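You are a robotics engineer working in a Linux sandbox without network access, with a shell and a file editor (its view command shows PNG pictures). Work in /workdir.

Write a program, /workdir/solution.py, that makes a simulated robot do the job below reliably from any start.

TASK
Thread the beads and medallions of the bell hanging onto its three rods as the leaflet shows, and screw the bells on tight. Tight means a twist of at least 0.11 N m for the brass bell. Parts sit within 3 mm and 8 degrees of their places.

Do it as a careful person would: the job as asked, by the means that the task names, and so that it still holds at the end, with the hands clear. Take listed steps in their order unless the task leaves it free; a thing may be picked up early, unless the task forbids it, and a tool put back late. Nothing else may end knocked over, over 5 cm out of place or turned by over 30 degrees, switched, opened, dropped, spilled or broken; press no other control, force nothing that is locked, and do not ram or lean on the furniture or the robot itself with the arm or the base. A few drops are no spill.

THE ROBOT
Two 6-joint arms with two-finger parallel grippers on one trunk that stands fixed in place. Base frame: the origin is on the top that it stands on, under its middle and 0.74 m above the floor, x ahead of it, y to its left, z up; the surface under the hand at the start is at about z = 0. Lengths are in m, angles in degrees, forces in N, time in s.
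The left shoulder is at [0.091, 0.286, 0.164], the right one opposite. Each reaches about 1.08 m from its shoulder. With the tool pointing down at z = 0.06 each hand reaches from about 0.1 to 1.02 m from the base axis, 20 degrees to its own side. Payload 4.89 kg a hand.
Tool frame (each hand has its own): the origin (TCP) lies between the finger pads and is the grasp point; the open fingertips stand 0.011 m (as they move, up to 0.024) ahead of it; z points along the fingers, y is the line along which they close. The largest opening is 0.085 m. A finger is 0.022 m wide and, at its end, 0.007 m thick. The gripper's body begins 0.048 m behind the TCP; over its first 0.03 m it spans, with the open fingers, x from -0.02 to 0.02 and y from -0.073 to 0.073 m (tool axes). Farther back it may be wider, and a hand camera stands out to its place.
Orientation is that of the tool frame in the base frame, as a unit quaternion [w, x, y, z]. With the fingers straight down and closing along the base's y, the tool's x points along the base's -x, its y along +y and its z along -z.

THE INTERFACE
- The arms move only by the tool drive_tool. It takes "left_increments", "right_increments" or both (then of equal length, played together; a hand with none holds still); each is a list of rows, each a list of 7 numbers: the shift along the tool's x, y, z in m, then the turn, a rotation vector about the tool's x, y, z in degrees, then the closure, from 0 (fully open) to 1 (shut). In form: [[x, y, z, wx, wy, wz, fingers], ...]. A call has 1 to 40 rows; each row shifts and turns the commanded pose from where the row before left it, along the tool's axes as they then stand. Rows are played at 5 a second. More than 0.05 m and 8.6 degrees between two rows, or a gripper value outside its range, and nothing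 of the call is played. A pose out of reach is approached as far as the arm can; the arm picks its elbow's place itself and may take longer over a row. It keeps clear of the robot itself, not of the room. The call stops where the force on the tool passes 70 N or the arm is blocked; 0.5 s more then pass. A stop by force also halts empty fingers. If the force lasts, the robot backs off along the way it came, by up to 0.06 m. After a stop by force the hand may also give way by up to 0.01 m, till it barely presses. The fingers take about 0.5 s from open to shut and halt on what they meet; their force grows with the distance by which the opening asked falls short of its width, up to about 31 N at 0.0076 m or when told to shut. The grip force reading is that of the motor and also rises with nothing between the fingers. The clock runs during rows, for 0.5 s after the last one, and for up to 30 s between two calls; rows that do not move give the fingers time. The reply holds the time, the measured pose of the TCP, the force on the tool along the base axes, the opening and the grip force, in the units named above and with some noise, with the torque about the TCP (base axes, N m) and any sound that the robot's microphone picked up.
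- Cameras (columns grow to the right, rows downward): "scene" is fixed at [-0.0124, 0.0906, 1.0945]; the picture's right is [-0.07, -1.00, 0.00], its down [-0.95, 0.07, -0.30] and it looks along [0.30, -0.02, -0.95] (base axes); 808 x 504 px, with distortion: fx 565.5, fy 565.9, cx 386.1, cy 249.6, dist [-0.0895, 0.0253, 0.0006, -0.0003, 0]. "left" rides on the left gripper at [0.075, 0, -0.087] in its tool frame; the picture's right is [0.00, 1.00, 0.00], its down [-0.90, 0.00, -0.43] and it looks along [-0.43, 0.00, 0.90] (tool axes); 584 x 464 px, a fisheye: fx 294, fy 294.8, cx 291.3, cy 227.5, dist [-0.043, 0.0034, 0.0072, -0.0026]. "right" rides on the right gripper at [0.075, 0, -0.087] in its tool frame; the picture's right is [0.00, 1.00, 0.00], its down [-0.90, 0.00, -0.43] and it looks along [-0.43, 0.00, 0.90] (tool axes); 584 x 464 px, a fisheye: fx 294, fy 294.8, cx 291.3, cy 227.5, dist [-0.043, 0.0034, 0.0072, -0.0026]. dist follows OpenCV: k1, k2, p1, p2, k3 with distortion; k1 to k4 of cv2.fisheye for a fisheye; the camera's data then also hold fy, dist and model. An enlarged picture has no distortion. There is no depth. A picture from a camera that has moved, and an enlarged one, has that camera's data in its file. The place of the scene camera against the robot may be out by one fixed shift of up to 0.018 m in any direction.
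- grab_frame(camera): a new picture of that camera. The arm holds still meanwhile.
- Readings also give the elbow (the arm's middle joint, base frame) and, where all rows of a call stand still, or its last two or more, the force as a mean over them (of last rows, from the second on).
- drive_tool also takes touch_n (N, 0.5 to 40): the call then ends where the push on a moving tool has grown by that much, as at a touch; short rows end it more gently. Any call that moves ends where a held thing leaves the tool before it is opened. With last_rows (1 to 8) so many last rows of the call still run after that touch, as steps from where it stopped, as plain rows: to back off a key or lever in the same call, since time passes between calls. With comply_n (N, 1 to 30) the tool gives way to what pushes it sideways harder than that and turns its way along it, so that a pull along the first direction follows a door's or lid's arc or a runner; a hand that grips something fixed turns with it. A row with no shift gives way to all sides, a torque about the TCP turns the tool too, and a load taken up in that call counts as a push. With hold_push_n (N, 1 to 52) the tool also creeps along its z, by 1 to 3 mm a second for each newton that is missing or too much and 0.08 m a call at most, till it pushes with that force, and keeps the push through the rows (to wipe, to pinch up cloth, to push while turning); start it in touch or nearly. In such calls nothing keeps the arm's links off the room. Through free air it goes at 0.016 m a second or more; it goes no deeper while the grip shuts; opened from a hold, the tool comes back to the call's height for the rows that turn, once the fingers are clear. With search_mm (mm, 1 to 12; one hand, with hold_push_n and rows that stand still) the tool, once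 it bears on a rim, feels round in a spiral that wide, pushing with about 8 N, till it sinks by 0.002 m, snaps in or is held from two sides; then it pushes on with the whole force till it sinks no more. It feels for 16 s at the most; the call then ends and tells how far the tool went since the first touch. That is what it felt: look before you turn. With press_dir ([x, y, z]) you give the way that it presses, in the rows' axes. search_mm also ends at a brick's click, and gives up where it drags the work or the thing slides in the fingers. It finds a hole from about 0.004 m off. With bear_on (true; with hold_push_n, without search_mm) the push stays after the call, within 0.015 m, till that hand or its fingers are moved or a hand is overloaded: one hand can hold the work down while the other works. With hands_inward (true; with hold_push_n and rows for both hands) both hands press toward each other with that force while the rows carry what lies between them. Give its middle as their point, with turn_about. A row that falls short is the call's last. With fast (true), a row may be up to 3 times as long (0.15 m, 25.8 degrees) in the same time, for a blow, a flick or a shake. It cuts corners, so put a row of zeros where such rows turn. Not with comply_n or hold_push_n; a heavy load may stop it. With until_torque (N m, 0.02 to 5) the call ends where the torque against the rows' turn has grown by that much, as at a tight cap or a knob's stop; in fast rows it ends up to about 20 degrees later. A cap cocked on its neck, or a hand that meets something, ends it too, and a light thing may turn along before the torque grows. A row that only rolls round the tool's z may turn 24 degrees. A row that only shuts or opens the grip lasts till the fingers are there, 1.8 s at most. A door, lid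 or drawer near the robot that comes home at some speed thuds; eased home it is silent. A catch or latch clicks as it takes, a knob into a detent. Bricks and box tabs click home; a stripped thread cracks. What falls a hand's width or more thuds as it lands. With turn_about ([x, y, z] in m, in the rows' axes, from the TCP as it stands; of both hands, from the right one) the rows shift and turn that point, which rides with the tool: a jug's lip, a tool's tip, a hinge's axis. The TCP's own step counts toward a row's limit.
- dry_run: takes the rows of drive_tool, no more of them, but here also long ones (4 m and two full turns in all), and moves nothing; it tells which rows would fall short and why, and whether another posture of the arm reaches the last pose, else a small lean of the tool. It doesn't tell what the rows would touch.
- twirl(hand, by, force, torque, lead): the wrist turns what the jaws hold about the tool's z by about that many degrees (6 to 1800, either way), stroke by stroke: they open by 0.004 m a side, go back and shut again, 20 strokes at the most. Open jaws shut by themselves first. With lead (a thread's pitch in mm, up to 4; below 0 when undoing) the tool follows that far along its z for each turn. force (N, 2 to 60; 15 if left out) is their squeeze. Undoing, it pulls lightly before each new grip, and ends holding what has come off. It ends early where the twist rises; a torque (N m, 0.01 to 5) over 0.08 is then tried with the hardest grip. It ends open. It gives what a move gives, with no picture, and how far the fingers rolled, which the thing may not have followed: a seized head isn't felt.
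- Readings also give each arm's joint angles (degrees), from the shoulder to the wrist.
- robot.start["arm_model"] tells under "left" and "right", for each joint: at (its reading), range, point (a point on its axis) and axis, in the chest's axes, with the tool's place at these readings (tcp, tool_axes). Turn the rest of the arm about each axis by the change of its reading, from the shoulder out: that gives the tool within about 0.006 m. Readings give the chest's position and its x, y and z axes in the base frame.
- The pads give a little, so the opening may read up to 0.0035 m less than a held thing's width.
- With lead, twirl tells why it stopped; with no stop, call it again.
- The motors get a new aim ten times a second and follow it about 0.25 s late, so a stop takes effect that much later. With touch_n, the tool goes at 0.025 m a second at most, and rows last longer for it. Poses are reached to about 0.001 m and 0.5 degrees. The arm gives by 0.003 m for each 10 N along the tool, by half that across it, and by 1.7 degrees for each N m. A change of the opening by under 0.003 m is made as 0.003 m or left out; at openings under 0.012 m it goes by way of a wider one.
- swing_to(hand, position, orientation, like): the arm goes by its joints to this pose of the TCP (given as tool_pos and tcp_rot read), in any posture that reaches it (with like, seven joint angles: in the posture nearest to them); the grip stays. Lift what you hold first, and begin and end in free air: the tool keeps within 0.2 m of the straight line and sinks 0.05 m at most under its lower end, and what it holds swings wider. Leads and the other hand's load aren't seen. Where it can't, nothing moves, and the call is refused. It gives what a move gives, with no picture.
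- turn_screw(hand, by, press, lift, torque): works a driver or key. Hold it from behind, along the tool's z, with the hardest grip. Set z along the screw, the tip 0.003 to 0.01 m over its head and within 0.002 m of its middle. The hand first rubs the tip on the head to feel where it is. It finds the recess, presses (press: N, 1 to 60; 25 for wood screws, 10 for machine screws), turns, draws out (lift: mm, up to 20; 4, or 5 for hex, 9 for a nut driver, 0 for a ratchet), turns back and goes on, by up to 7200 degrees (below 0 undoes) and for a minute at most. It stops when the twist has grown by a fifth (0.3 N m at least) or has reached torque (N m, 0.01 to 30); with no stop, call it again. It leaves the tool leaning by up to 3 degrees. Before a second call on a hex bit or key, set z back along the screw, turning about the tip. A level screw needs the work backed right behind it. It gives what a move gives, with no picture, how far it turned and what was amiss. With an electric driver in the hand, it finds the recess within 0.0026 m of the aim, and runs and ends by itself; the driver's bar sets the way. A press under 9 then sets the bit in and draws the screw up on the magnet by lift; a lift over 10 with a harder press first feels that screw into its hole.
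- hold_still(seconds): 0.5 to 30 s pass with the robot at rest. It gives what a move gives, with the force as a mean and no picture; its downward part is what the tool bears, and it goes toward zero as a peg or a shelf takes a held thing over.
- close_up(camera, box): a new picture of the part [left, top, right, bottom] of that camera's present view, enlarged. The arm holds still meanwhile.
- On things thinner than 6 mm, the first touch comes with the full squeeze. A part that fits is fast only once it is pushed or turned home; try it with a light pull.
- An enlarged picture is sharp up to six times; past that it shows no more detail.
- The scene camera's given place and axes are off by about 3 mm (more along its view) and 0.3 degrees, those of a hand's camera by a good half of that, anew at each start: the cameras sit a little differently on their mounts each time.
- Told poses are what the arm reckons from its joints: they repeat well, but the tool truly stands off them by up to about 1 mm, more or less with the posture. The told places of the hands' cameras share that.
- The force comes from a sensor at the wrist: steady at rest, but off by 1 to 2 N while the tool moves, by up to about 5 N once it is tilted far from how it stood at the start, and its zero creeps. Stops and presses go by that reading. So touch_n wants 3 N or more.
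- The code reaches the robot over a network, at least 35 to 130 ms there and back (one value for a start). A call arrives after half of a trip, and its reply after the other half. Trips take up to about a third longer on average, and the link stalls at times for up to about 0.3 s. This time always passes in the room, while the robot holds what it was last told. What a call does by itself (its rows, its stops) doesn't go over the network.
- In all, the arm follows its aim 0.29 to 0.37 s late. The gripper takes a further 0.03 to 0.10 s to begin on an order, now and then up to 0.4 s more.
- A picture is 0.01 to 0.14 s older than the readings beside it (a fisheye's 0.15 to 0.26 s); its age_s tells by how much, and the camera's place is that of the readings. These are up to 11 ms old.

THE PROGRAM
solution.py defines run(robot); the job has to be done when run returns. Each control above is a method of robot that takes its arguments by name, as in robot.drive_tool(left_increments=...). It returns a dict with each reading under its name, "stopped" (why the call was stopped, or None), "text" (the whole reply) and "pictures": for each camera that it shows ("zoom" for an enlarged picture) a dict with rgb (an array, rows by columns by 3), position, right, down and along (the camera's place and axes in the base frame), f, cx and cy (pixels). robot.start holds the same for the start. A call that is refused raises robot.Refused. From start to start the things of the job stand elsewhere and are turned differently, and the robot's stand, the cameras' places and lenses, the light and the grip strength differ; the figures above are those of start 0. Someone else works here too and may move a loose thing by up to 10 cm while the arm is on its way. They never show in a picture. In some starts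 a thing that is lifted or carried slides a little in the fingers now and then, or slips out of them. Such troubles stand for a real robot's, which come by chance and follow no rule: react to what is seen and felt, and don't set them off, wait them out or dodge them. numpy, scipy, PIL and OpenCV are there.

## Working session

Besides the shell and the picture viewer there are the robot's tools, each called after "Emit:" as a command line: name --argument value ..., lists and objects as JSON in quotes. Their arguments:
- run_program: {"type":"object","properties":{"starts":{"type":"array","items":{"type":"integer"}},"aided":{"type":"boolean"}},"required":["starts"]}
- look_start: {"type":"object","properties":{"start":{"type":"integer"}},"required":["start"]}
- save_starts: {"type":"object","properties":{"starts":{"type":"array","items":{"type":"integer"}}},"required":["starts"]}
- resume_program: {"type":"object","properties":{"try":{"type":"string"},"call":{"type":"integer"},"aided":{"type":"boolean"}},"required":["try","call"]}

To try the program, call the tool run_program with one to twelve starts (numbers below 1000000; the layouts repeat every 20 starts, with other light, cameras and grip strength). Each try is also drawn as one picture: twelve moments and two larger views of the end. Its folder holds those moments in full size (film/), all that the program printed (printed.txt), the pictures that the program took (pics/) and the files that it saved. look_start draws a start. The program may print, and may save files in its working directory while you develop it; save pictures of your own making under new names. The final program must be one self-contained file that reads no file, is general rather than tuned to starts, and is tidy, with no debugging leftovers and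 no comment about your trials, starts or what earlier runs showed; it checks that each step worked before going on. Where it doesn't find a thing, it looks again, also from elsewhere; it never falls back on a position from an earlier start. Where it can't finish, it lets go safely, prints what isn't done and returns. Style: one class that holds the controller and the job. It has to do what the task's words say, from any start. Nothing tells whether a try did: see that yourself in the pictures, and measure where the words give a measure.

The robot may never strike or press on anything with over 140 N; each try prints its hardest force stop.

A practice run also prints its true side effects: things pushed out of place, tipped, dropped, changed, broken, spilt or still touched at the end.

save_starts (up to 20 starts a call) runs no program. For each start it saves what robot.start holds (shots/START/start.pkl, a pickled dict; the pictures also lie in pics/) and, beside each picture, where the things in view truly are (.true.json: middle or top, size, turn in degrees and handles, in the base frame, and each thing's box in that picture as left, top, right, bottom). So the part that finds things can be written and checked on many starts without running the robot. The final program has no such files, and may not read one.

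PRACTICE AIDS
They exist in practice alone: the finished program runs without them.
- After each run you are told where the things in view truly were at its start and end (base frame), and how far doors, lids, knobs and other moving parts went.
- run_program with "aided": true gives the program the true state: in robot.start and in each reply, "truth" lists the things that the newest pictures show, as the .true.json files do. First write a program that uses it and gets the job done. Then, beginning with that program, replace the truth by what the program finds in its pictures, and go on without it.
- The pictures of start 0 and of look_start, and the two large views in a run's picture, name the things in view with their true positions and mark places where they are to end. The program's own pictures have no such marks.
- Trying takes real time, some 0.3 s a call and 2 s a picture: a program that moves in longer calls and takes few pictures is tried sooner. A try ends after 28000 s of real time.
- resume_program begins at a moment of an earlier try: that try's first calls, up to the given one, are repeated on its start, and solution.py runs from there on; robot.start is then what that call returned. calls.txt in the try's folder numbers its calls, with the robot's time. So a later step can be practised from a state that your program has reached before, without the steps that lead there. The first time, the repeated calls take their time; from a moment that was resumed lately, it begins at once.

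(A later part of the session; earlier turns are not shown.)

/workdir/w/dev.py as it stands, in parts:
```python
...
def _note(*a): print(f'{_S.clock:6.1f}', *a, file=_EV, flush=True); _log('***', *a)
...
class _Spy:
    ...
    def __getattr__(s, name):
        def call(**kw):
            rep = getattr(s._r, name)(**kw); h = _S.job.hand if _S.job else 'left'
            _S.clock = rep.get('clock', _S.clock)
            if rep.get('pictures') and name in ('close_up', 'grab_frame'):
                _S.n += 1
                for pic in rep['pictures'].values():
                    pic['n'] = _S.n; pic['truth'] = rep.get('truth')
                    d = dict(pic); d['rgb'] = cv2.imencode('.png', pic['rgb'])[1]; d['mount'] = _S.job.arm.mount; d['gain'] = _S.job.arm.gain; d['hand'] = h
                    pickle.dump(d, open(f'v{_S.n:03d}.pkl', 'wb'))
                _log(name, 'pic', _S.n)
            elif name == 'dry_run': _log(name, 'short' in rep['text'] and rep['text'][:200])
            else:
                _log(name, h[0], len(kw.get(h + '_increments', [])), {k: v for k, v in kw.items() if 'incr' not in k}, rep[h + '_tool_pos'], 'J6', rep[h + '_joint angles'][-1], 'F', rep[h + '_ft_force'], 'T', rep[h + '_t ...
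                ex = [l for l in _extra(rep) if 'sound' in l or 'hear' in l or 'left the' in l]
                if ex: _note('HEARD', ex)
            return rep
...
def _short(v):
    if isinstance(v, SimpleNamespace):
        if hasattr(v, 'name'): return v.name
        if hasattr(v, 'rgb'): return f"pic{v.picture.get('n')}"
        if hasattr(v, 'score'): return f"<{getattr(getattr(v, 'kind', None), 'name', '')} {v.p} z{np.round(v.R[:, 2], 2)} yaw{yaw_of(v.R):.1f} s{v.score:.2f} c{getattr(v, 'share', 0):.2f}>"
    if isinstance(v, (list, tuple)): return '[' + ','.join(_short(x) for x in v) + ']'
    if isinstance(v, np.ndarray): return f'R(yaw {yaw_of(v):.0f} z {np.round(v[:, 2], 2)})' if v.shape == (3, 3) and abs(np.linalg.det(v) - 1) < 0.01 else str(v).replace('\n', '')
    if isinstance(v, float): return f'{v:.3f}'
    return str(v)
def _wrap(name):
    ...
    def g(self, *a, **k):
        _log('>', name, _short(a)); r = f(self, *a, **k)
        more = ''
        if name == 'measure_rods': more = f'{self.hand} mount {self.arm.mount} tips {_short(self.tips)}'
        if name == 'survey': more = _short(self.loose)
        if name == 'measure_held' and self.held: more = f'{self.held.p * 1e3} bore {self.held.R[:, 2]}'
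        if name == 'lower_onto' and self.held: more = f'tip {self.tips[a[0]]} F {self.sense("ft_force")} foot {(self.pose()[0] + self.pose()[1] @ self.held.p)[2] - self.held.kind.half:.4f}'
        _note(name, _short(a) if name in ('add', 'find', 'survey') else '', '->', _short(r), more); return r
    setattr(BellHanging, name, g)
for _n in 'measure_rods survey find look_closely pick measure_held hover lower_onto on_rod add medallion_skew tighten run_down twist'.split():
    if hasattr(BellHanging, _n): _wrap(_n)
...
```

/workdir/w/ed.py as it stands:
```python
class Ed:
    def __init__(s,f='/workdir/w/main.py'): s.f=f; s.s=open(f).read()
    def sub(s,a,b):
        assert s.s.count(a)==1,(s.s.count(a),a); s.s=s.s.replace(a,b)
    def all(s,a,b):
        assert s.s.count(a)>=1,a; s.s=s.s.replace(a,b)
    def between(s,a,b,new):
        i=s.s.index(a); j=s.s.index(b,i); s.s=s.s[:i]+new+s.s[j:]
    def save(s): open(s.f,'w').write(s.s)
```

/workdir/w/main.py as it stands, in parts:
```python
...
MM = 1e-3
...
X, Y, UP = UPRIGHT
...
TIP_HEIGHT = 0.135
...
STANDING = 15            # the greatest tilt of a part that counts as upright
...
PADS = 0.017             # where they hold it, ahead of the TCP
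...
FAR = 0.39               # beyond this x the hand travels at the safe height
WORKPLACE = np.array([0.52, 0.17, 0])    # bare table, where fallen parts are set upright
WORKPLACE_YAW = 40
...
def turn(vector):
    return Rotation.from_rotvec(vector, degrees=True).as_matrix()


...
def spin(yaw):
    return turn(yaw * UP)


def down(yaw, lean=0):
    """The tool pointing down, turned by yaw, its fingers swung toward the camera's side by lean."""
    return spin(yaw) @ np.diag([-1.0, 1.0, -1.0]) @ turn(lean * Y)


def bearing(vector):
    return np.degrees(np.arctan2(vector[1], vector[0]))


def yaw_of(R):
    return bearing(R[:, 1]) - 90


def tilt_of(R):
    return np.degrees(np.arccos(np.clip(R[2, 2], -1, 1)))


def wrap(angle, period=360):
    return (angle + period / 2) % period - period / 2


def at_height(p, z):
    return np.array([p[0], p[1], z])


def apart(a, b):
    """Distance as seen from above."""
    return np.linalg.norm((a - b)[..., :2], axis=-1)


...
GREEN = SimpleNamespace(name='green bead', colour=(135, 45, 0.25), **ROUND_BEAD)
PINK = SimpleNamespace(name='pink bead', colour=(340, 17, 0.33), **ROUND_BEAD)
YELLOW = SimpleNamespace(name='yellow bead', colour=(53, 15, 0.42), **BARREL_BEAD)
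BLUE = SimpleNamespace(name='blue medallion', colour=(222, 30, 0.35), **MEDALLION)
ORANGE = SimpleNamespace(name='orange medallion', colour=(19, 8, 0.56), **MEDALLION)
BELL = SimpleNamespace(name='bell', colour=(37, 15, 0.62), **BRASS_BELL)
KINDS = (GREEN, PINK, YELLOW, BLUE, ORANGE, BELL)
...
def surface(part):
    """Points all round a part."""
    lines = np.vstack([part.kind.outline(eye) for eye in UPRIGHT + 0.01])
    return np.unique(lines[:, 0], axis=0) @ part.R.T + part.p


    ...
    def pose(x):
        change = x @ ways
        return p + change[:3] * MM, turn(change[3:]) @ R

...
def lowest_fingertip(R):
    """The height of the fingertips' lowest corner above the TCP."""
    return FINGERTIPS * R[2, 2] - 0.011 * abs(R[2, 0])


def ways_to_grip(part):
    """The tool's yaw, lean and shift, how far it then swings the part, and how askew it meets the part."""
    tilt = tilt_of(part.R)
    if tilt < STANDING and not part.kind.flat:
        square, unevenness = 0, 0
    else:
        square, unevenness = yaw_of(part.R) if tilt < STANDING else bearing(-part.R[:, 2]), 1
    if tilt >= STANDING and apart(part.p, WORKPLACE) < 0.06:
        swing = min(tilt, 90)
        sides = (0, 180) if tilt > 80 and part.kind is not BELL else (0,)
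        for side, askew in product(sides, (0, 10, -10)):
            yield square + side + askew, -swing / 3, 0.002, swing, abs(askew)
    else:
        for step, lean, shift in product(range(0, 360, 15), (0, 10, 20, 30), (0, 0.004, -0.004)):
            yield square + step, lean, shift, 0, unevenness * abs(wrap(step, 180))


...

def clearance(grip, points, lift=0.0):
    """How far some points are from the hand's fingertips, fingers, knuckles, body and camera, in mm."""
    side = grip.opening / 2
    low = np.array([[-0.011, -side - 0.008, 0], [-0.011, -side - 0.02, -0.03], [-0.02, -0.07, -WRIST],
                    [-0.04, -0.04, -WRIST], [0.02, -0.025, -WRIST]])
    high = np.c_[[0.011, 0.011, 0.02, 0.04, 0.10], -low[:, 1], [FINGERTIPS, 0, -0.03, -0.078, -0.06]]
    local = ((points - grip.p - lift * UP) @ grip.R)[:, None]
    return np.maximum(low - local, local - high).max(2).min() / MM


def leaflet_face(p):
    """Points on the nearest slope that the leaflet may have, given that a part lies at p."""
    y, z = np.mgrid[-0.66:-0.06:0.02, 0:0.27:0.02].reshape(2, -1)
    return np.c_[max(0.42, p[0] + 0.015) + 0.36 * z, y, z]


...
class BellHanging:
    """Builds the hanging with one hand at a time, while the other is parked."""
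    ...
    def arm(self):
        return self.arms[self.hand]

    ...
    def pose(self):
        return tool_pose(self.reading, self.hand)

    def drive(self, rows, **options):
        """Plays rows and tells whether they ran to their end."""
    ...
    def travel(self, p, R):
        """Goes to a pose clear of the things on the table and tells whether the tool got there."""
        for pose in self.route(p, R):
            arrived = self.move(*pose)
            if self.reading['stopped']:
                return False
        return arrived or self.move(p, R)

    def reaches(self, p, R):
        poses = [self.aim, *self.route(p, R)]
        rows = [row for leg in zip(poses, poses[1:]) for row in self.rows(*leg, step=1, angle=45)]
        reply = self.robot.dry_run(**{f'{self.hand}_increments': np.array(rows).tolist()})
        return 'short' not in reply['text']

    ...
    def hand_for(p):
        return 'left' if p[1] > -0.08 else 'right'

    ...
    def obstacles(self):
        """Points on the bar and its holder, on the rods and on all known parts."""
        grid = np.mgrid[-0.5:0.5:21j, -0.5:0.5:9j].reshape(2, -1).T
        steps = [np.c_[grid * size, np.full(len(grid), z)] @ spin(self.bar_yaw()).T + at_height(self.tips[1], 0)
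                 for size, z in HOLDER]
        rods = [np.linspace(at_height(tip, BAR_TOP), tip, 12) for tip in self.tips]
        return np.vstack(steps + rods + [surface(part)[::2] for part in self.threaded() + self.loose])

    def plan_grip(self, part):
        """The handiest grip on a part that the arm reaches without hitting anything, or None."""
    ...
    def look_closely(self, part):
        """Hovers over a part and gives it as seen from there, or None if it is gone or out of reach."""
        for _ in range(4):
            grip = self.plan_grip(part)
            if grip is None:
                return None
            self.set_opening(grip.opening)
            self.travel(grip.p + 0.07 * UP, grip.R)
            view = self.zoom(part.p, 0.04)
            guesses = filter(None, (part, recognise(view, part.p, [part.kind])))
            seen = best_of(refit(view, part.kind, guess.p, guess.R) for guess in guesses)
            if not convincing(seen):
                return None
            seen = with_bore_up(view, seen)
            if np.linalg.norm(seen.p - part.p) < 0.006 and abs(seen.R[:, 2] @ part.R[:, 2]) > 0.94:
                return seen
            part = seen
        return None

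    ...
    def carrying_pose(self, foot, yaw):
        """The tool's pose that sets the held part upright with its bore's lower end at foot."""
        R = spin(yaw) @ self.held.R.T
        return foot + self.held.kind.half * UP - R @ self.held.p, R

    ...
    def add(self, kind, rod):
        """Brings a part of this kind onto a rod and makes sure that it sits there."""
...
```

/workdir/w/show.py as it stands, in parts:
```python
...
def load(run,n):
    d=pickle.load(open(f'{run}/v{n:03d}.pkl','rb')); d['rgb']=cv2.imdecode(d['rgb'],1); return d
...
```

```bash
cd /workdir && cat > w/e2.py <<'EOF'
import sys; sys.path.insert(0,'w')
from ed import Ed
e=Ed()
e.between("def ways_to_grip(part):", "def clearance(grip", '''def to_be_turned(part):
    return tilt_of(part.R) >= STANDING and apart(part.p, WORKPLACE) < 0.06


def ways_to_grip(part):
    """The tool's yaw, lean and shift at which a part may be taken, and how far the tool then swings it."""
    tilt = tilt_of(part.R)
    square = yaw_of(part.R) if tilt < STANDING else bearing(-part.R[:, 2])
    if to_be_turned(part):
        swing = min(tilt, 90)
        offsets = [0, 180] if tilt > 80 and part.kind is not BELL else [0, 10, -10]
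        return product(square + np.array(offsets), [-swing / 3], [0.002], [swing])
    return product(square + np.arange(0, 360, 15), [0, 10, 20, 30], [0, 0.004, -0.004], [0])


def grips_for(part):
    """The poses in which the fingers can take a part, each with a measure of how awkward it is."""
    points = surface(part)
    for yaw, lean, shift, swing in ways_to_grip(part):
        R = down(yaw, lean)
        p = part.p + R @ (part.kind.hold * part.R[:, 2] @ R * [1, 0, 1] + [shift, 0, -PADS])
        width = np.ptp(points @ R[:, 1])
        yield SimpleNamespace(
            p=at_height(p, max(p[2], points[:, 2].min() + 0.002 - lowest_fingertip(R))), R=R,
            width=width, opening=width + 0.017, resting=down(WORKPLACE_YAW, lean + swing),
            upright=tilt_of(part.R) < STANDING and width < 0.037,
            effort=abs(lean) / 8 + (width / 3 + abs(shift) / 2) / MM + abs(wrap(yaw - 90 * part.kind.flat)) / 90)


''')
e.sub('''            if np.linalg.norm(seen.p - part.p) < 0.006 and abs(seen.R[:, 2] @ part.R[:, 2]) > 0.94:
''','''            same_bore = abs(seen.R[:, 2] @ part.R[:, 2]) > 0.94
            if apart(seen.p, part.p) < 0.006 and (same_bore or not to_be_turned(seen)):
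''')
e.save()
d=Ed('/workdir/w/dev.py')
d.sub('''        if hasattr(v, 'score'): return f"<{getattr(getattr(v, 'kind', None), 'name', '')} {v.p} z{np.round(v.R[:, 2], 2)} yaw{yaw_of(v.R):.1f} s{v.score:.2f} c{getattr(v, 'share', 0):.2f}>"''',
'''        if hasattr(v, 'effort'): return f"<grip {v.p} yaw{yaw_of(v.R):.0f} lean{np.degrees(np.arcsin(v.R[2, 0])):.0f} w{v.width:.4f} up{v.upright}>"
        if hasattr(v, 'p'): return f"<{getattr(getattr(v, 'kind', None), 'name', '')} {v.p} tilt{tilt_of(v.R):.0f}@{bearing(v.R[:, 2]):.0f} yaw{yaw_of(v.R):.1f} s{getattr(v, 'score', 0):.2f} c{getattr(v, 'share', 0):.2f}>"''')
d.sub("'measure_rods survey find look_closely pick measure_held hover lower_onto on_rod add medallion_skew tighten run_down twist'","'measure_rods survey is_solid find plan_grip look_closely pick set_down measure_held hover lower_onto thread on_rod add medallion_skew tighten run_down'")
d.sub("        _note(name, _short(a)", '''        if name == 'set_down': more = f'{self.pose()[0]} {_short(self.loose[-1:])}'
        if name in ('look_closely', 'find') and r and getattr(_S, 'truth', None):
            t = min(_S.truth, key=lambda t: np.linalg.norm(np.array(t.get('centre', [9, 9, 9])) - r.p)); more = f"TRUE {t['name']} err {np.round((r.p - t.get('centre', 0)) * 1e3, 1)} tilt {t.get('tilt')}"
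        if name in ('look_closely', 'on_rod', 'survey', 'measure_held', 'is_solid'): more += f' pic{_S.n}'
        _note(name, _short(a)''')
d.sub("pic['truth'] = rep.get('truth')","pic['truth'] = _S.truth = rep.get('truth')")
d.save()
EOF
python3 w/e2.py && cat > w/x_slip.py <<'EOF'

# ======== development only: parts are let fall on purpose, medallions are put on askew ========
_thread = BellHanging.thread; _yaws = BellHanging.threading_yaws
def _rng(self):
    if not hasattr(self, 'rng'): self.rng = np.random.default_rng(int(abs(self.robot.start['pictures']['left']['rgb'].sum()))); self.dropped = set()
    return self.rng
def _slippy(self, rod):
    rng = _rng(self); key = (rod, len(self.stacks[rod]))
    if key not in self.dropped and rng.random() < _P_DROP:
        mode = rng.choice(['lift', 'mid', 'hover', 'tip'], p=[.2, .3, .35, .15])
        yaw = _yaws(self, rod)[0]
        p, R = self.carrying_pose(self.tips[rod] + 0.045 * UP, yaw)
        aside = 0.05 * R[:, 1] * np.sign(R[:, 1] @ (p - self.arm.base)) - 0.015 * at_height(R[:, 0], 0)
        if mode == 'mid' and self.aim[0][0] < FAR:
            rows = self.rows(self.aim, (p + aside, R), 0.04); n = rng.integers(1, len(rows))
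            self.drive(rows[:n]); self.aim = self.pose()
        elif mode == 'hover': self.travel(p + aside, R)
        elif mode == 'tip': self.travel(p + aside * rng.uniform(0.05, 0.4), R)
        _note('DROP', self.held.kind.name, mode, self.pose()[0])
        self.drive([[0, 0, 0, 0, 0, 0, 0.4]] * 3 + [[0, 0, 0, 0, 0, 0, 1]] * 4); self.drive([[0, 0, 0, 0, 0, 0, 1]] * 2)
    self.dropped.add(key)
    return _thread(self, rod)
BellHanging.thread = _slippy
def _askew(self, rod):
    yaws = _yaws(self, rod)
    if self.held.kind.flat and _rng(self).random() < _P_SKEW:
        yaw = yaws[0] + _rng(self).uniform(-60, 60)
        if self.reaches(*self.carrying_pose(self.tips[rod] - 0.02 * UP, yaw)): _note('ASKEW', yaw - yaws[0]); return [yaw] + yaws
    return yaws
BellHanging.threading_yaws = _askew
_P_DROP, _P_SKEW = 0.3, 0.5
EOF
cat > w/t8.py <<'EOF'
# offline check of grip planning
import sys,pickle,time; sys.path.insert(0,'w')
from main import *
np.set_printoptions(precision=3,suppress=True,linewidth=200)
start=pickle.load(open('shots/0/start.pkl','rb'))
class R_: 
    start=start
job=BellHanging(R_()); job.reaches=lambda p,R: True
def show(part):
    job.hand=job.hand_for(part.p); t=time.time(); g=job.plan_grip(part)
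    return None if g is None else f"yaw {yaw_of(g.R):4.0f} lean {np.degrees(np.arcsin(g.R[2,0])):3.0f} w {g.width*1e3:.0f} clr {clearance(g,job.obstacles()):5.1f} leaf {clearance(g,leaflet_face(part.p)):4.0f} z {g.p[2]:.4f} {time.time()-t:.1f}s"
for bx in (0.245,0.295):
    job.tips=np.array([[bx,-0.1+d,TIP_HEIGHT] for d in (0.08,0,-0.08)]); job.stacks=[[GREEN,BLUE,YELLOW,BELL],[YELLOW,ORANGE,PINK],[GREEN,BLUE,YELLOW]]
    for dx in (-0.12,-0.08,-0.062,-0.037,0.037,0.062,0.08,0.12):
      for y in (-0.1,-0.06):
        out=[]
        for kind,R,h in ((GREEN,spin(30)@turn(90*X),.011),(BLUE,spin(10)@turn(90*X),.008)):
            out.append(show(SimpleNamespace(kind=kind,p=np.array([bx+dx,y,h+(0.017 if abs(dx)<.05 else 0)]),R=R)))
        print(bx,dx,y,*out,sep=' | ')
for kind,R,h in ((GREEN,spin(30)@turn(90*X),.011),(BLUE,spin(10)@turn(90*X),.008),(BELL,spin(10)@turn(60*X),.014),(BELL,turn(180*X),.018),(BLUE,spin(10)@turn(45*Y),.022)):
    print(kind.name,show(SimpleNamespace(kind=kind,p=WORKPLACE+h*UP,R=R)))
for kind in KINDS:
    for p in ([.27,-.44],[.22,.3],[.3,.2]): print(kind.name,p,show(SimpleNamespace(kind=kind,p=np.r_[p,kind.half+.005],R=spin(90))))
EOF
python3 w/t8.py
```

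```text
0.245 | -0.12 | -0.1 | yaw   30 lean   0 w 20 clr  30.6 leaf  177 z 0.0280 0.3s | yaw -260 lean   0 w 44 clr  16.3 leaf  193 z 0.0256 0.3s
0.245 | -0.12 | -0.06 | yaw   30 lean   0 w 20 clr  31.1 leaf  177 z 0.0280 0.3s | yaw -260 lean   0 w 44 clr  16.0 leaf  193 z 0.0256 0.3s
0.245 | -0.08 | -0.1 | yaw   30 lean   0 w 20 clr   8.7 leaf  151 z 0.0280 0.3s | yaw   10 lean   0 w 44 clr   9.8 leaf  182 z 0.0256 0.3s
0.245 | -0.08 | -0.06 | yaw   30 lean   0 w 20 clr   7.6 leaf  151 z 0.0280 0.3s | yaw   10 lean   0 w 44 clr   9.4 leaf  182 z 0.0256 0.3s
0.245 | -0.062 | -0.1 | yaw   -0 lean   0 w 22 clr   5.0 leaf  201 z 0.0280 0.3s | yaw   10 lean   0 w 44 clr   0.4 leaf  170 z 0.0256 0.3s
0.245 | -0.062 | -0.06 | yaw   -0 lean   0 w 22 clr   5.0 leaf  201 z 0.0280 0.3s | yaw   10 lean   0 w 44 clr   0.1 leaf  170 z 0.0256 0.3s
0.245 | -0.037 | -0.1 | yaw -180 lean  30 w 22 clr   2.3 leaf  150 z 0.0449 0.3s | yaw -170 lean  30 w 44 clr   0.0 leaf  131 z 0.0450 0.3s
0.245 | -0.037 | -0.06 | yaw -195 lean  20 w 22 clr  -1.8 leaf  125 z 0.0449 0.3s | yaw -185 lean  30 w 47 clr   0.1 leaf  148 z 0.0450 0.3s
0.245 | 0.037 | -0.1 | yaw   -0 lean  30 w 22 clr   2.3 leaf   46 z 0.0449 0.3s | yaw   -5 lean  30 w 47 clr   1.3 leaf   41 z 0.0450 0.3s
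0.245 | 0.037 | -0.06 | yaw   -0 lean  30 w 22 clr  -0.5 leaf   46 z 0.0449 0.3s | yaw   10 lean  20 w 44 clr  -2.0 leaf   82 z 0.0449 0.3s
0.245 | 0.062 | -0.1 | yaw -180 lean   0 w 22 clr   5.0 leaf   31 z 0.0280 0.3s | yaw -185 lean   0 w 47 clr   2.9 leaf   27 z 0.0256 0.3s
0.245 | 0.062 | -0.06 | yaw -180 lean   0 w 22 clr   5.0 leaf   31 z 0.0280 0.3s | yaw -185 lean   0 w 47 clr   2.8 leaf   29 z 0.0256 0.3s
0.245 | 0.08 | -0.1 | yaw   30 lean  10 w 20 clr   5.5 leaf   36 z 0.0277 0.3s | yaw -170 lean   0 w 44 clr   9.8 leaf   18 z 0.0256 0.3s
0.245 | 0.08 | -0.06 | yaw -150 lean   0 w 20 clr   8.6 leaf   33 z 0.0280 0.3s | yaw -170 lean   0 w 44 clr  10.1 leaf   18 z 0.0256 0.3s
0.245 | 0.12 | -0.1 | yaw   30 lean   0 w 20 clr  21.7 leaf   18 z 0.0280 0.3s | yaw -260 lean   0 w 44 clr  18.5 leaf    5 z 0.0256 0.3s
0.245 | 0.12 | -0.06 | yaw   30 lean   0 w 20 clr  12.5 leaf   18 z 0.0280 0.3s | yaw -260 lean   0 w 44 clr  16.7 leaf    5 z 0.0256 0.3s
0.295 | -0.12 | -0.1 | yaw   30 lean   0 w 20 clr  30.6 leaf  142 z 0.0280 0.3s | yaw -260 lean   0 w 44 clr  16.3 leaf  150 z 0.0256 0.3s
0.295 | -0.12 | -0.06 | yaw   30 lean   0 w 20 clr  31.1 leaf  142 z 0.0280 0.4s | yaw -260 lean   0 w 44 clr  16.0 leaf  150 z 0.0256 0.4s
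0.295 | -0.08 | -0.1 | yaw   30 lean   0 w 20 clr   8.7 leaf  114 z 0.0280 0.3s | yaw   10 lean   0 w 44 clr   9.8 leaf  138 z 0.0256 0.3s
0.295 | -0.08 | -0.06 | yaw   30 lean   0 w 20 clr   7.6 leaf  114 z 0.0280 0.4s | yaw   10 lean   0 w 44 clr   9.4 leaf  138 z 0.0256 0.4s
0.295 | -0.062 | -0.1 | yaw   -0 lean   0 w 22 clr   5.0 leaf  151 z 0.0280 0.3s | yaw   10 lean   0 w 44 clr   0.4 leaf  127 z 0.0256 0.4s
0.295 | -0.062 | -0.06 | yaw   -0 lean   0 w 22 clr   5.0 leaf  151 z 0.0280 0.4s | yaw   10 lean   0 w 44 clr   0.1 leaf  127 z 0.0256 0.4s
0.295 | -0.037 | -0.1 | yaw -180 lean  30 w 22 clr   2.3 leaf  114 z 0.0449 0.3s | yaw -170 lean  30 w 44 clr   0.0 leaf   97 z 0.0450 0.4s
0.295 | -0.037 | -0.06 | yaw -195 lean  20 w 22 clr  -1.8 leaf   92 z 0.0449 0.4s | yaw -185 lean  30 w 47 clr   0.1 leaf  113 z 0.0450 0.4s
0.295 | 0.037 | -0.1 | yaw   -0 lean  30 w 22 clr   2.3 leaf    2 z 0.0449 0.4s | yaw   10 lean  30 w 44 clr   0.0 leaf   -0 z 0.0450 0.4s
0.295 | 0.037 | -0.06 | yaw   -0 lean  30 w 22 clr  -0.5 leaf    2 z 0.0449 0.4s | yaw   10 lean  20 w 44 clr  -2.0 leaf   41 z 0.0449 0.3s
0.295 | 0.062 | -0.1 | yaw -180 lean   0 w 22 clr   5.0 leaf   -5 z 0.0280 0.4s | yaw -185 lean   0 w 47 clr   2.9 leaf   -7 z 0.0256 0.4s
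0.295 | 0.062 | -0.06 | yaw -180 lean   0 w 22 clr   5.0 leaf   -5 z 0.0280 0.4s | yaw -185 lean   0 w 47 clr  -0.1 leaf   -3 z 0.0256 0.4s
0.295 | 0.08 | -0.1 | yaw   30 lean  10 w 20 clr   5.5 leaf    9 z 0.0277 0.4s | yaw -170 lean  10 w 44 clr   7.7 leaf    3 z 0.0272 0.4s
0.295 | 0.08 | -0.06 | yaw -150 lean   0 w 20 clr   8.6 leaf   12 z 0.0280 0.4s | yaw -155 lean   0 w 47 clr   5.1 leaf    6 z 0.0256 0.3s
0.295 | 0.12 | -0.1 | yaw   -0 lean   0 w 22 clr   9.1 leaf    4 z 0.0280 0.3s | yaw   10 lean   0 w 44 clr   7.2 leaf    2 z 0.0256 0.3s
0.295 | 0.12 | -0.06 | yaw   -0 lean   0 w 22 clr   9.8 leaf    4 z 0.0280 0.3s | yaw   10 lean   0 w 44 clr  13.5 leaf    2 z 0.0256 0.3sTraceback (most recent call last):
  File "/workdir/w/t8.py", line 21, in <module>
    print(kind.name,show(SimpleNamespace(kind=kind,p=WORKPLACE+h*UP,R=R)))
                    ~~~~^^^^^^^^^^^^^^^^^^^^^^^^^^^^^^^^^^^^^^^^^^^^^^^^^
  File "/workdir/w/t8.py", line 10, in show
    job.hand=job.hand_for(part.p); t=time.time(); g=job.plan_grip(part)
                                                    ~~~~~~~~~~~~~^^^^^^
  File "/workdir/w/main.py", line 880, in plan_grip
    free = (grip for grip in sorted(grips, key=cost)
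                             ~~~~~~^^^^^^^^^^^^^^^^^
  File "/workdir/w/main.py", line 876, in cost
    crowding = max(5 - clearance(grip, obstacles), 0) + max(-clearance(grip, leaflet), 0) / 4
                       ~~~~~~~~~^^^^^^^^^^^^^^^^^
  File "/workdir/w/main.py", line 556, in clearance
    return np.maximum(low - local, local - high).max(2).min() / MM
           ~~~~~~~~~~~~~~~~~~~~~~~~~~~~~~~~~~~~~~~~~~~~~~~~^^
    return umr_minimum(a, axis, None, out, keepdims, initial, where)
ValueError: zero-size array to reduction operation minimum which has no identity
```

```bash
cd /workdir && sed -i 's/\.max(2)\.min() \/ MM/.max(2).min(initial=1) \/ MM/' w/main.py && python3 w/t8.py | tail -24 && cat w/main.py w/dev.py w/x_slip.py > solution.py && python3 -c "import ast;ast.parse(open('solution.py').read())"
```

```text
0.295 | 0.12 | -0.06 | yaw   -0 lean   0 w 22 clr   9.8 leaf    4 z 0.0280 0.3s | yaw   10 lean   0 w 44 clr  13.5 leaf    2 z 0.0256 0.3s
green bead yaw  -60 lean -30 w 22 clr 153.3 leaf  163 z 0.0279 0.1s
blue medallion yaw -260 lean -30 w 44 clr 127.3 leaf   19 z 0.0280 0.1s
bell yaw -260 lean -20 w 31 clr 127.3 leaf   42 z 0.0313 0.1s
bell yaw   80 lean -30 w 31 clr 102.9 leaf   58 z 0.0279 0.1s
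blue medallion yaw -170 lean -15 w 16 clr 155.2 leaf  159 z 0.0414 0.1s
green bead [0.27, -0.44] yaw   -0 lean  10 w 22 clr 143.5 leaf  110 z 0.0320 0.1s
green bead [0.22, 0.3] yaw   -0 lean  10 w 22 clr 203.5 leaf  290 z 0.0320 0.1s
green bead [0.3, 0.2] yaw   -0 lean   0 w 22 clr 103.5 leaf  190 z 0.0320 0.1s
pink bead [0.27, -0.44] yaw   -0 lean  10 w 22 clr 143.5 leaf  110 z 0.0320 0.1s
pink bead [0.22, 0.3] yaw   -0 lean  10 w 22 clr 203.5 leaf  290 z 0.0320 0.1s
pink bead [0.3, 0.2] yaw   -0 lean   0 w 22 clr 103.5 leaf  190 z 0.0320 0.1s
yellow bead [0.27, -0.44] yaw   -0 lean  10 w 22 clr 143.5 leaf  110 z 0.0327 0.1s
yellow bead [0.22, 0.3] yaw   -0 lean  10 w 22 clr 203.5 leaf  290 z 0.0327 0.1s
yellow bead [0.3, 0.2] yaw   -0 lean   0 w 22 clr 103.5 leaf  190 z 0.0330 0.1s
blue medallion [0.27, -0.44] yaw   90 lean  30 w 16 clr 129.1 leaf   80 z 0.0467 0.1s
blue medallion [0.22, 0.3] yaw  -90 lean  20 w 16 clr 200.5 leaf  239 z 0.0480 0.1s
blue medallion [0.3, 0.2] yaw   90 lean   0 w 16 clr  82.0 leaf  160 z 0.0490 0.1s
orange medallion [0.27, -0.44] yaw   90 lean  30 w 16 clr 129.1 leaf   80 z 0.0467 0.1s
orange medallion [0.22, 0.3] yaw  -90 lean  20 w 16 clr 200.5 leaf  239 z 0.0480 0.1s
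orange medallion [0.3, 0.2] yaw   90 lean   0 w 16 clr  82.0 leaf  160 z 0.0490 0.1s
bell [0.27, -0.44] yaw   -0 lean  10 w 31 clr 143.5 leaf  112 z 0.0437 0.1s
bell [0.22, 0.3] yaw   -0 lean  10 w 31 clr 203.5 leaf  290 z 0.0437 0.1s
bell [0.3, 0.2] yaw   -0 lean   0 w 31 clr 103.5 leaf  190 z 0.0440 0.1s
```

```bash
cd /workdir && ls shots | tr '\n' ' '; cat > w/t9.py <<'EOF'
import sys,pickle,time,glob,json,collections; sys.path.insert(0,'w')
from main import *
np.set_printoptions(precision=3,suppress=True,linewidth=200)
KEY={'green':GREEN,'pink':PINK,'yellow':YELLOW,'blue':BLUE,'orange':ORANGE,'brass':BELL}
import re
for s in range(20,32):
    start=pickle.load(open(f'shots/{s%20}/start.pkl','rb'))
    class R_: pass
    R_.start=start
    job=BellHanging(R_()); job.reaches=lambda p,R: True
    ev=open(f'runs/016_start{s}/events.txt').read()
    line=[l for l in ev.split('\n') if ' survey ' in l][1]
    parts=[SimpleNamespace(kind=KEY[{'bell':'brass'}.get(m[0].split()[0],m[0].split()[0])],p=np.array([float(x) for x in m[1].split()]),R=spin(float(m[2]))) for m in re.findall(r'<([a-z ]+) \[(.*?)\] z\[.*?\] yaw(\S+)',line)]
    tips=re.findall(r'tips \[\[(.*?)\],\[(.*?)\],\[(.*?)\]\]',ev)[0]; job.tips=np.array([[float(x) for x in t.split()] for t in tips])
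    out=[]
    for part in parts:
        job.loose=[o for o in parts if o is not part]; job.hand=job.hand_for(part.p); g=job.plan_grip(part)
        out.append(f"{part.kind.name[:2]} d{apart(part.p,job.arm.base)*100:.0f} y{wrap(yaw_of(g.R)):.0f} l{np.degrees(np.arcsin(g.R[2,0])):.0f} c{clearance(g,job.obstacles()):.0f}"+(f" w{g.width*1e3:.0f}" if part.kind.flat else ''))
    print(s,' | '.join(out))
EOF
python3 w/t9.py
```

```text
0 1 10 11 12 13 14 15 16 17 18 19 2 3 4 5 6 7 8 9 Traceback (most recent call last):
  File "/workdir/w/t9.py", line 14, in <module>
    tips=re.findall(r'tips \[\[(.*?)\],\[(.*?)\],\[(.*?)\]\]',ev)[0]; job.tips=np.array([[float(x) for x in t.split()] for t in tips])
         ~~~~~~~~~~~~~~~~~~~~~~~~~~~~~~~~~~~~~~~~~~~~~~~~~~~~~~~~^^^
IndexError: list index out of range
```

```bash
cd /workdir && grep -m1 measure_rods runs/016_start20/events.txt; sed -i 's/^    tips=re.findall.*$/    job.tips=np.array([float(x) for x in re.findall(r"-?[0-9.]+",re.findall(r"tips (.*)",ev)[0])]).reshape(3,3)/' w/t9.py; python3 w/t9.py
```

```text
  26.7 measure_rods  -> True right mount [-0.1176 -1.4773 -1.5502  0.1126 -0.0977 -0.0437] tips [[ 0.2947 -0.0004  0.135 ] [ 0.2948 -0.0804  0.135 ] [ 0.2949 -0.1604  0.135 ]]
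20 be d21 y0 l10 c6 | be d23 y0 l10 c5 | be d27 y0 l0 c6 | bl d28 y85 l0 c10 w16 | bl d29 y85 l0 c10 w16 | or d32 y85 l0 c10 w16 | gr d27 y0 l0 c16 | gr d36 y0 l0 c16 | pi d36 y0 l0 c15 | ye d32 y0 l0 c16 | ye d40 y0 l0 c17 | ye d31 y0 l0 c16
21 be d21 y0 l10 c6 | be d23 y0 l10 c6 | bl d29 y87 l0 c10 w16 | bl d28 y87 l0 c10 w16 | or d28 y87 l0 c10 w16 | be d22 y0 l10 c6 | gr d33 y0 l0 c16 | gr d45 y0 l0 c15 | pi d42 y0 l0 c15 | ye d37 y0 l0 c16 | ye d48 y0 l0 c17 | ye d39 y0 l0 c16
22 be d17 y0 l20 c6 | be d19 y30 l10 c8 | bl d23 y87 l10 c10 w16 | bl d24 y87 l0 c10 w16 | or d27 y88 l0 c10 w16 | be d22 y0 l10 c6 | gr d35 y0 l0 c15 | gr d24 y0 l0 c15 | pi d33 y0 l0 c15 | ye d29 y0 l0 c16 | ye d30 y0 l0 c16 | ye d39 y0 l0 c17
23 be d17 y0 l20 c6 | be d18 y0 l20 c6 | bl d24 y-90 l10 c10 w16 | bl d23 y90 l10 c10 w16 | or d25 y90 l0 c10 w16 | be d19 y0 l10 c6 | gr d40 y0 l0 c15 | gr d28 y0 l0 c15 | pi d37 y0 l0 c15 | ye d32 y0 l0 c16 | ye d43 y0 l0 c17 | ye d34 y0 l0 c16
24 be d23 y0 l10 c6 | be d22 y0 l10 c6 | be d25 y0 l0 c6 | bl d28 y83 l0 c10 w16 | bl d29 y83 l0 c10 w16 | or d31 y83 l0 c10 w16 | gr d29 y0 l0 c15 | gr d39 y0 l0 c16 | pi d38 y0 l0 c15 | ye d34 y0 l0 c16 | ye d43 y0 l0 c17 | ye d34 y0 l0 c16
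25 be d22 y0 l10 c6 | be d23 y0 l10 c6 | bl d28 y90 l0 c10 w16 | bl d29 y90 l0 c10 w16 | or d31 y90 l0 c9 w16 | be d26 y0 l0 c6 | gr d36 y0 l0 c15 | gr d28 y0 l0 c15 | pi d36 y0 l0 c15 | ye d33 y0 l0 c16 | ye d40 y0 l0 c17 | ye d31 y0 l0 c16
26 be d18 y0 l20 c6 | bl d23 y87 l10 c10 w16 | bl d26 y87 l0 c10 w16 | or d30 y87 l0 c10 w16 | be d26 y0 l0 c6 | be d21 y0 l10 c6 | gr d29 y0 l0 c16 | gr d19 y-15 l10 c13 | pi d28 y0 l0 c15 | ye d24 y0 l0 c16 | ye d24 y0 l10 c16 | ye d33 y0 l0 c17
27 be d22 y15 l10 c7 | be d21 y0 l10 c5 | be d25 y15 l0 c6 | bl d27 y78 l0 c10 w16 | bl d28 y78 l0 c10 w16 | or d30 y79 l0 c10 w16 | gr d41 y0 l0 c15 | gr d30 y0 l0 c15 | pi d39 y0 l0 c15 | ye d34 y0 l0 c16 | ye d44 y0 l0 c17 | ye d35 y0 l0 c16
28 be d23 y0 l10 c6 | be d24 y0 l0 c6 | be d27 y0 l0 c6 | bl d29 y89 l0 c10 w16 | bl d30 y89 l0 c10 w16 | or d33 y90 l0 c10 w16 | gr d39 y0 l0 c15 | gr d28 y0 l0 c15 | pi d37 y0 l0 c15 | ye d33 y0 l0 c16 | ye d42 y0 l0 c17 | ye d33 y0 l0 c16
29 be d24 y0 l10 c6 | be d23 y0 l10 c6 | be d26 y0 l0 c6 | bl d30 y92 l0 c10 w16 | bl d29 y92 l0 c10 w16 | or d32 y92 l0 c10 w16 | gr d28 y0 l0 c16 | gr d37 y0 l0 c15 | pi d37 y0 l0 c15 | ye d33 y0 l0 c17 | ye d41 y0 l0 c17 | ye d32 y0 l0 c16
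30 be d21 y0 l10 c6 | be d24 y0 l0 c6 | bl d30 y82 l0 c10 w16 | bl d27 y82 l0 c10 w16 | or d33 y82 l0 c10 w16 | be d29 y0 l0 c6 | gr d32 y0 l0 c15 | gr d23 y0 l10 c15 | pi d32 y0 l0 c15 | ye d29 y0 l0 c16 | ye d36 y0 l0 c17 | ye d27 y0 l0 c16
31 be d24 y0 l10 c6 | be d24 y0 l10 c5 | bl d30 y96 l0 c10 w16 | bl d30 y96 l0 c10 w16 | or d32 y96 l0 c10 w16 | be d26 y0 l0 c6 | gr d26 y0 l0 c15 | gr d36 y0 l0 c15 | pi d35 y0 l0 c15 | ye d31 y0 l0 c16 | ye d40 y0 l0 c17 | ye d31 y0 l0 c16
```

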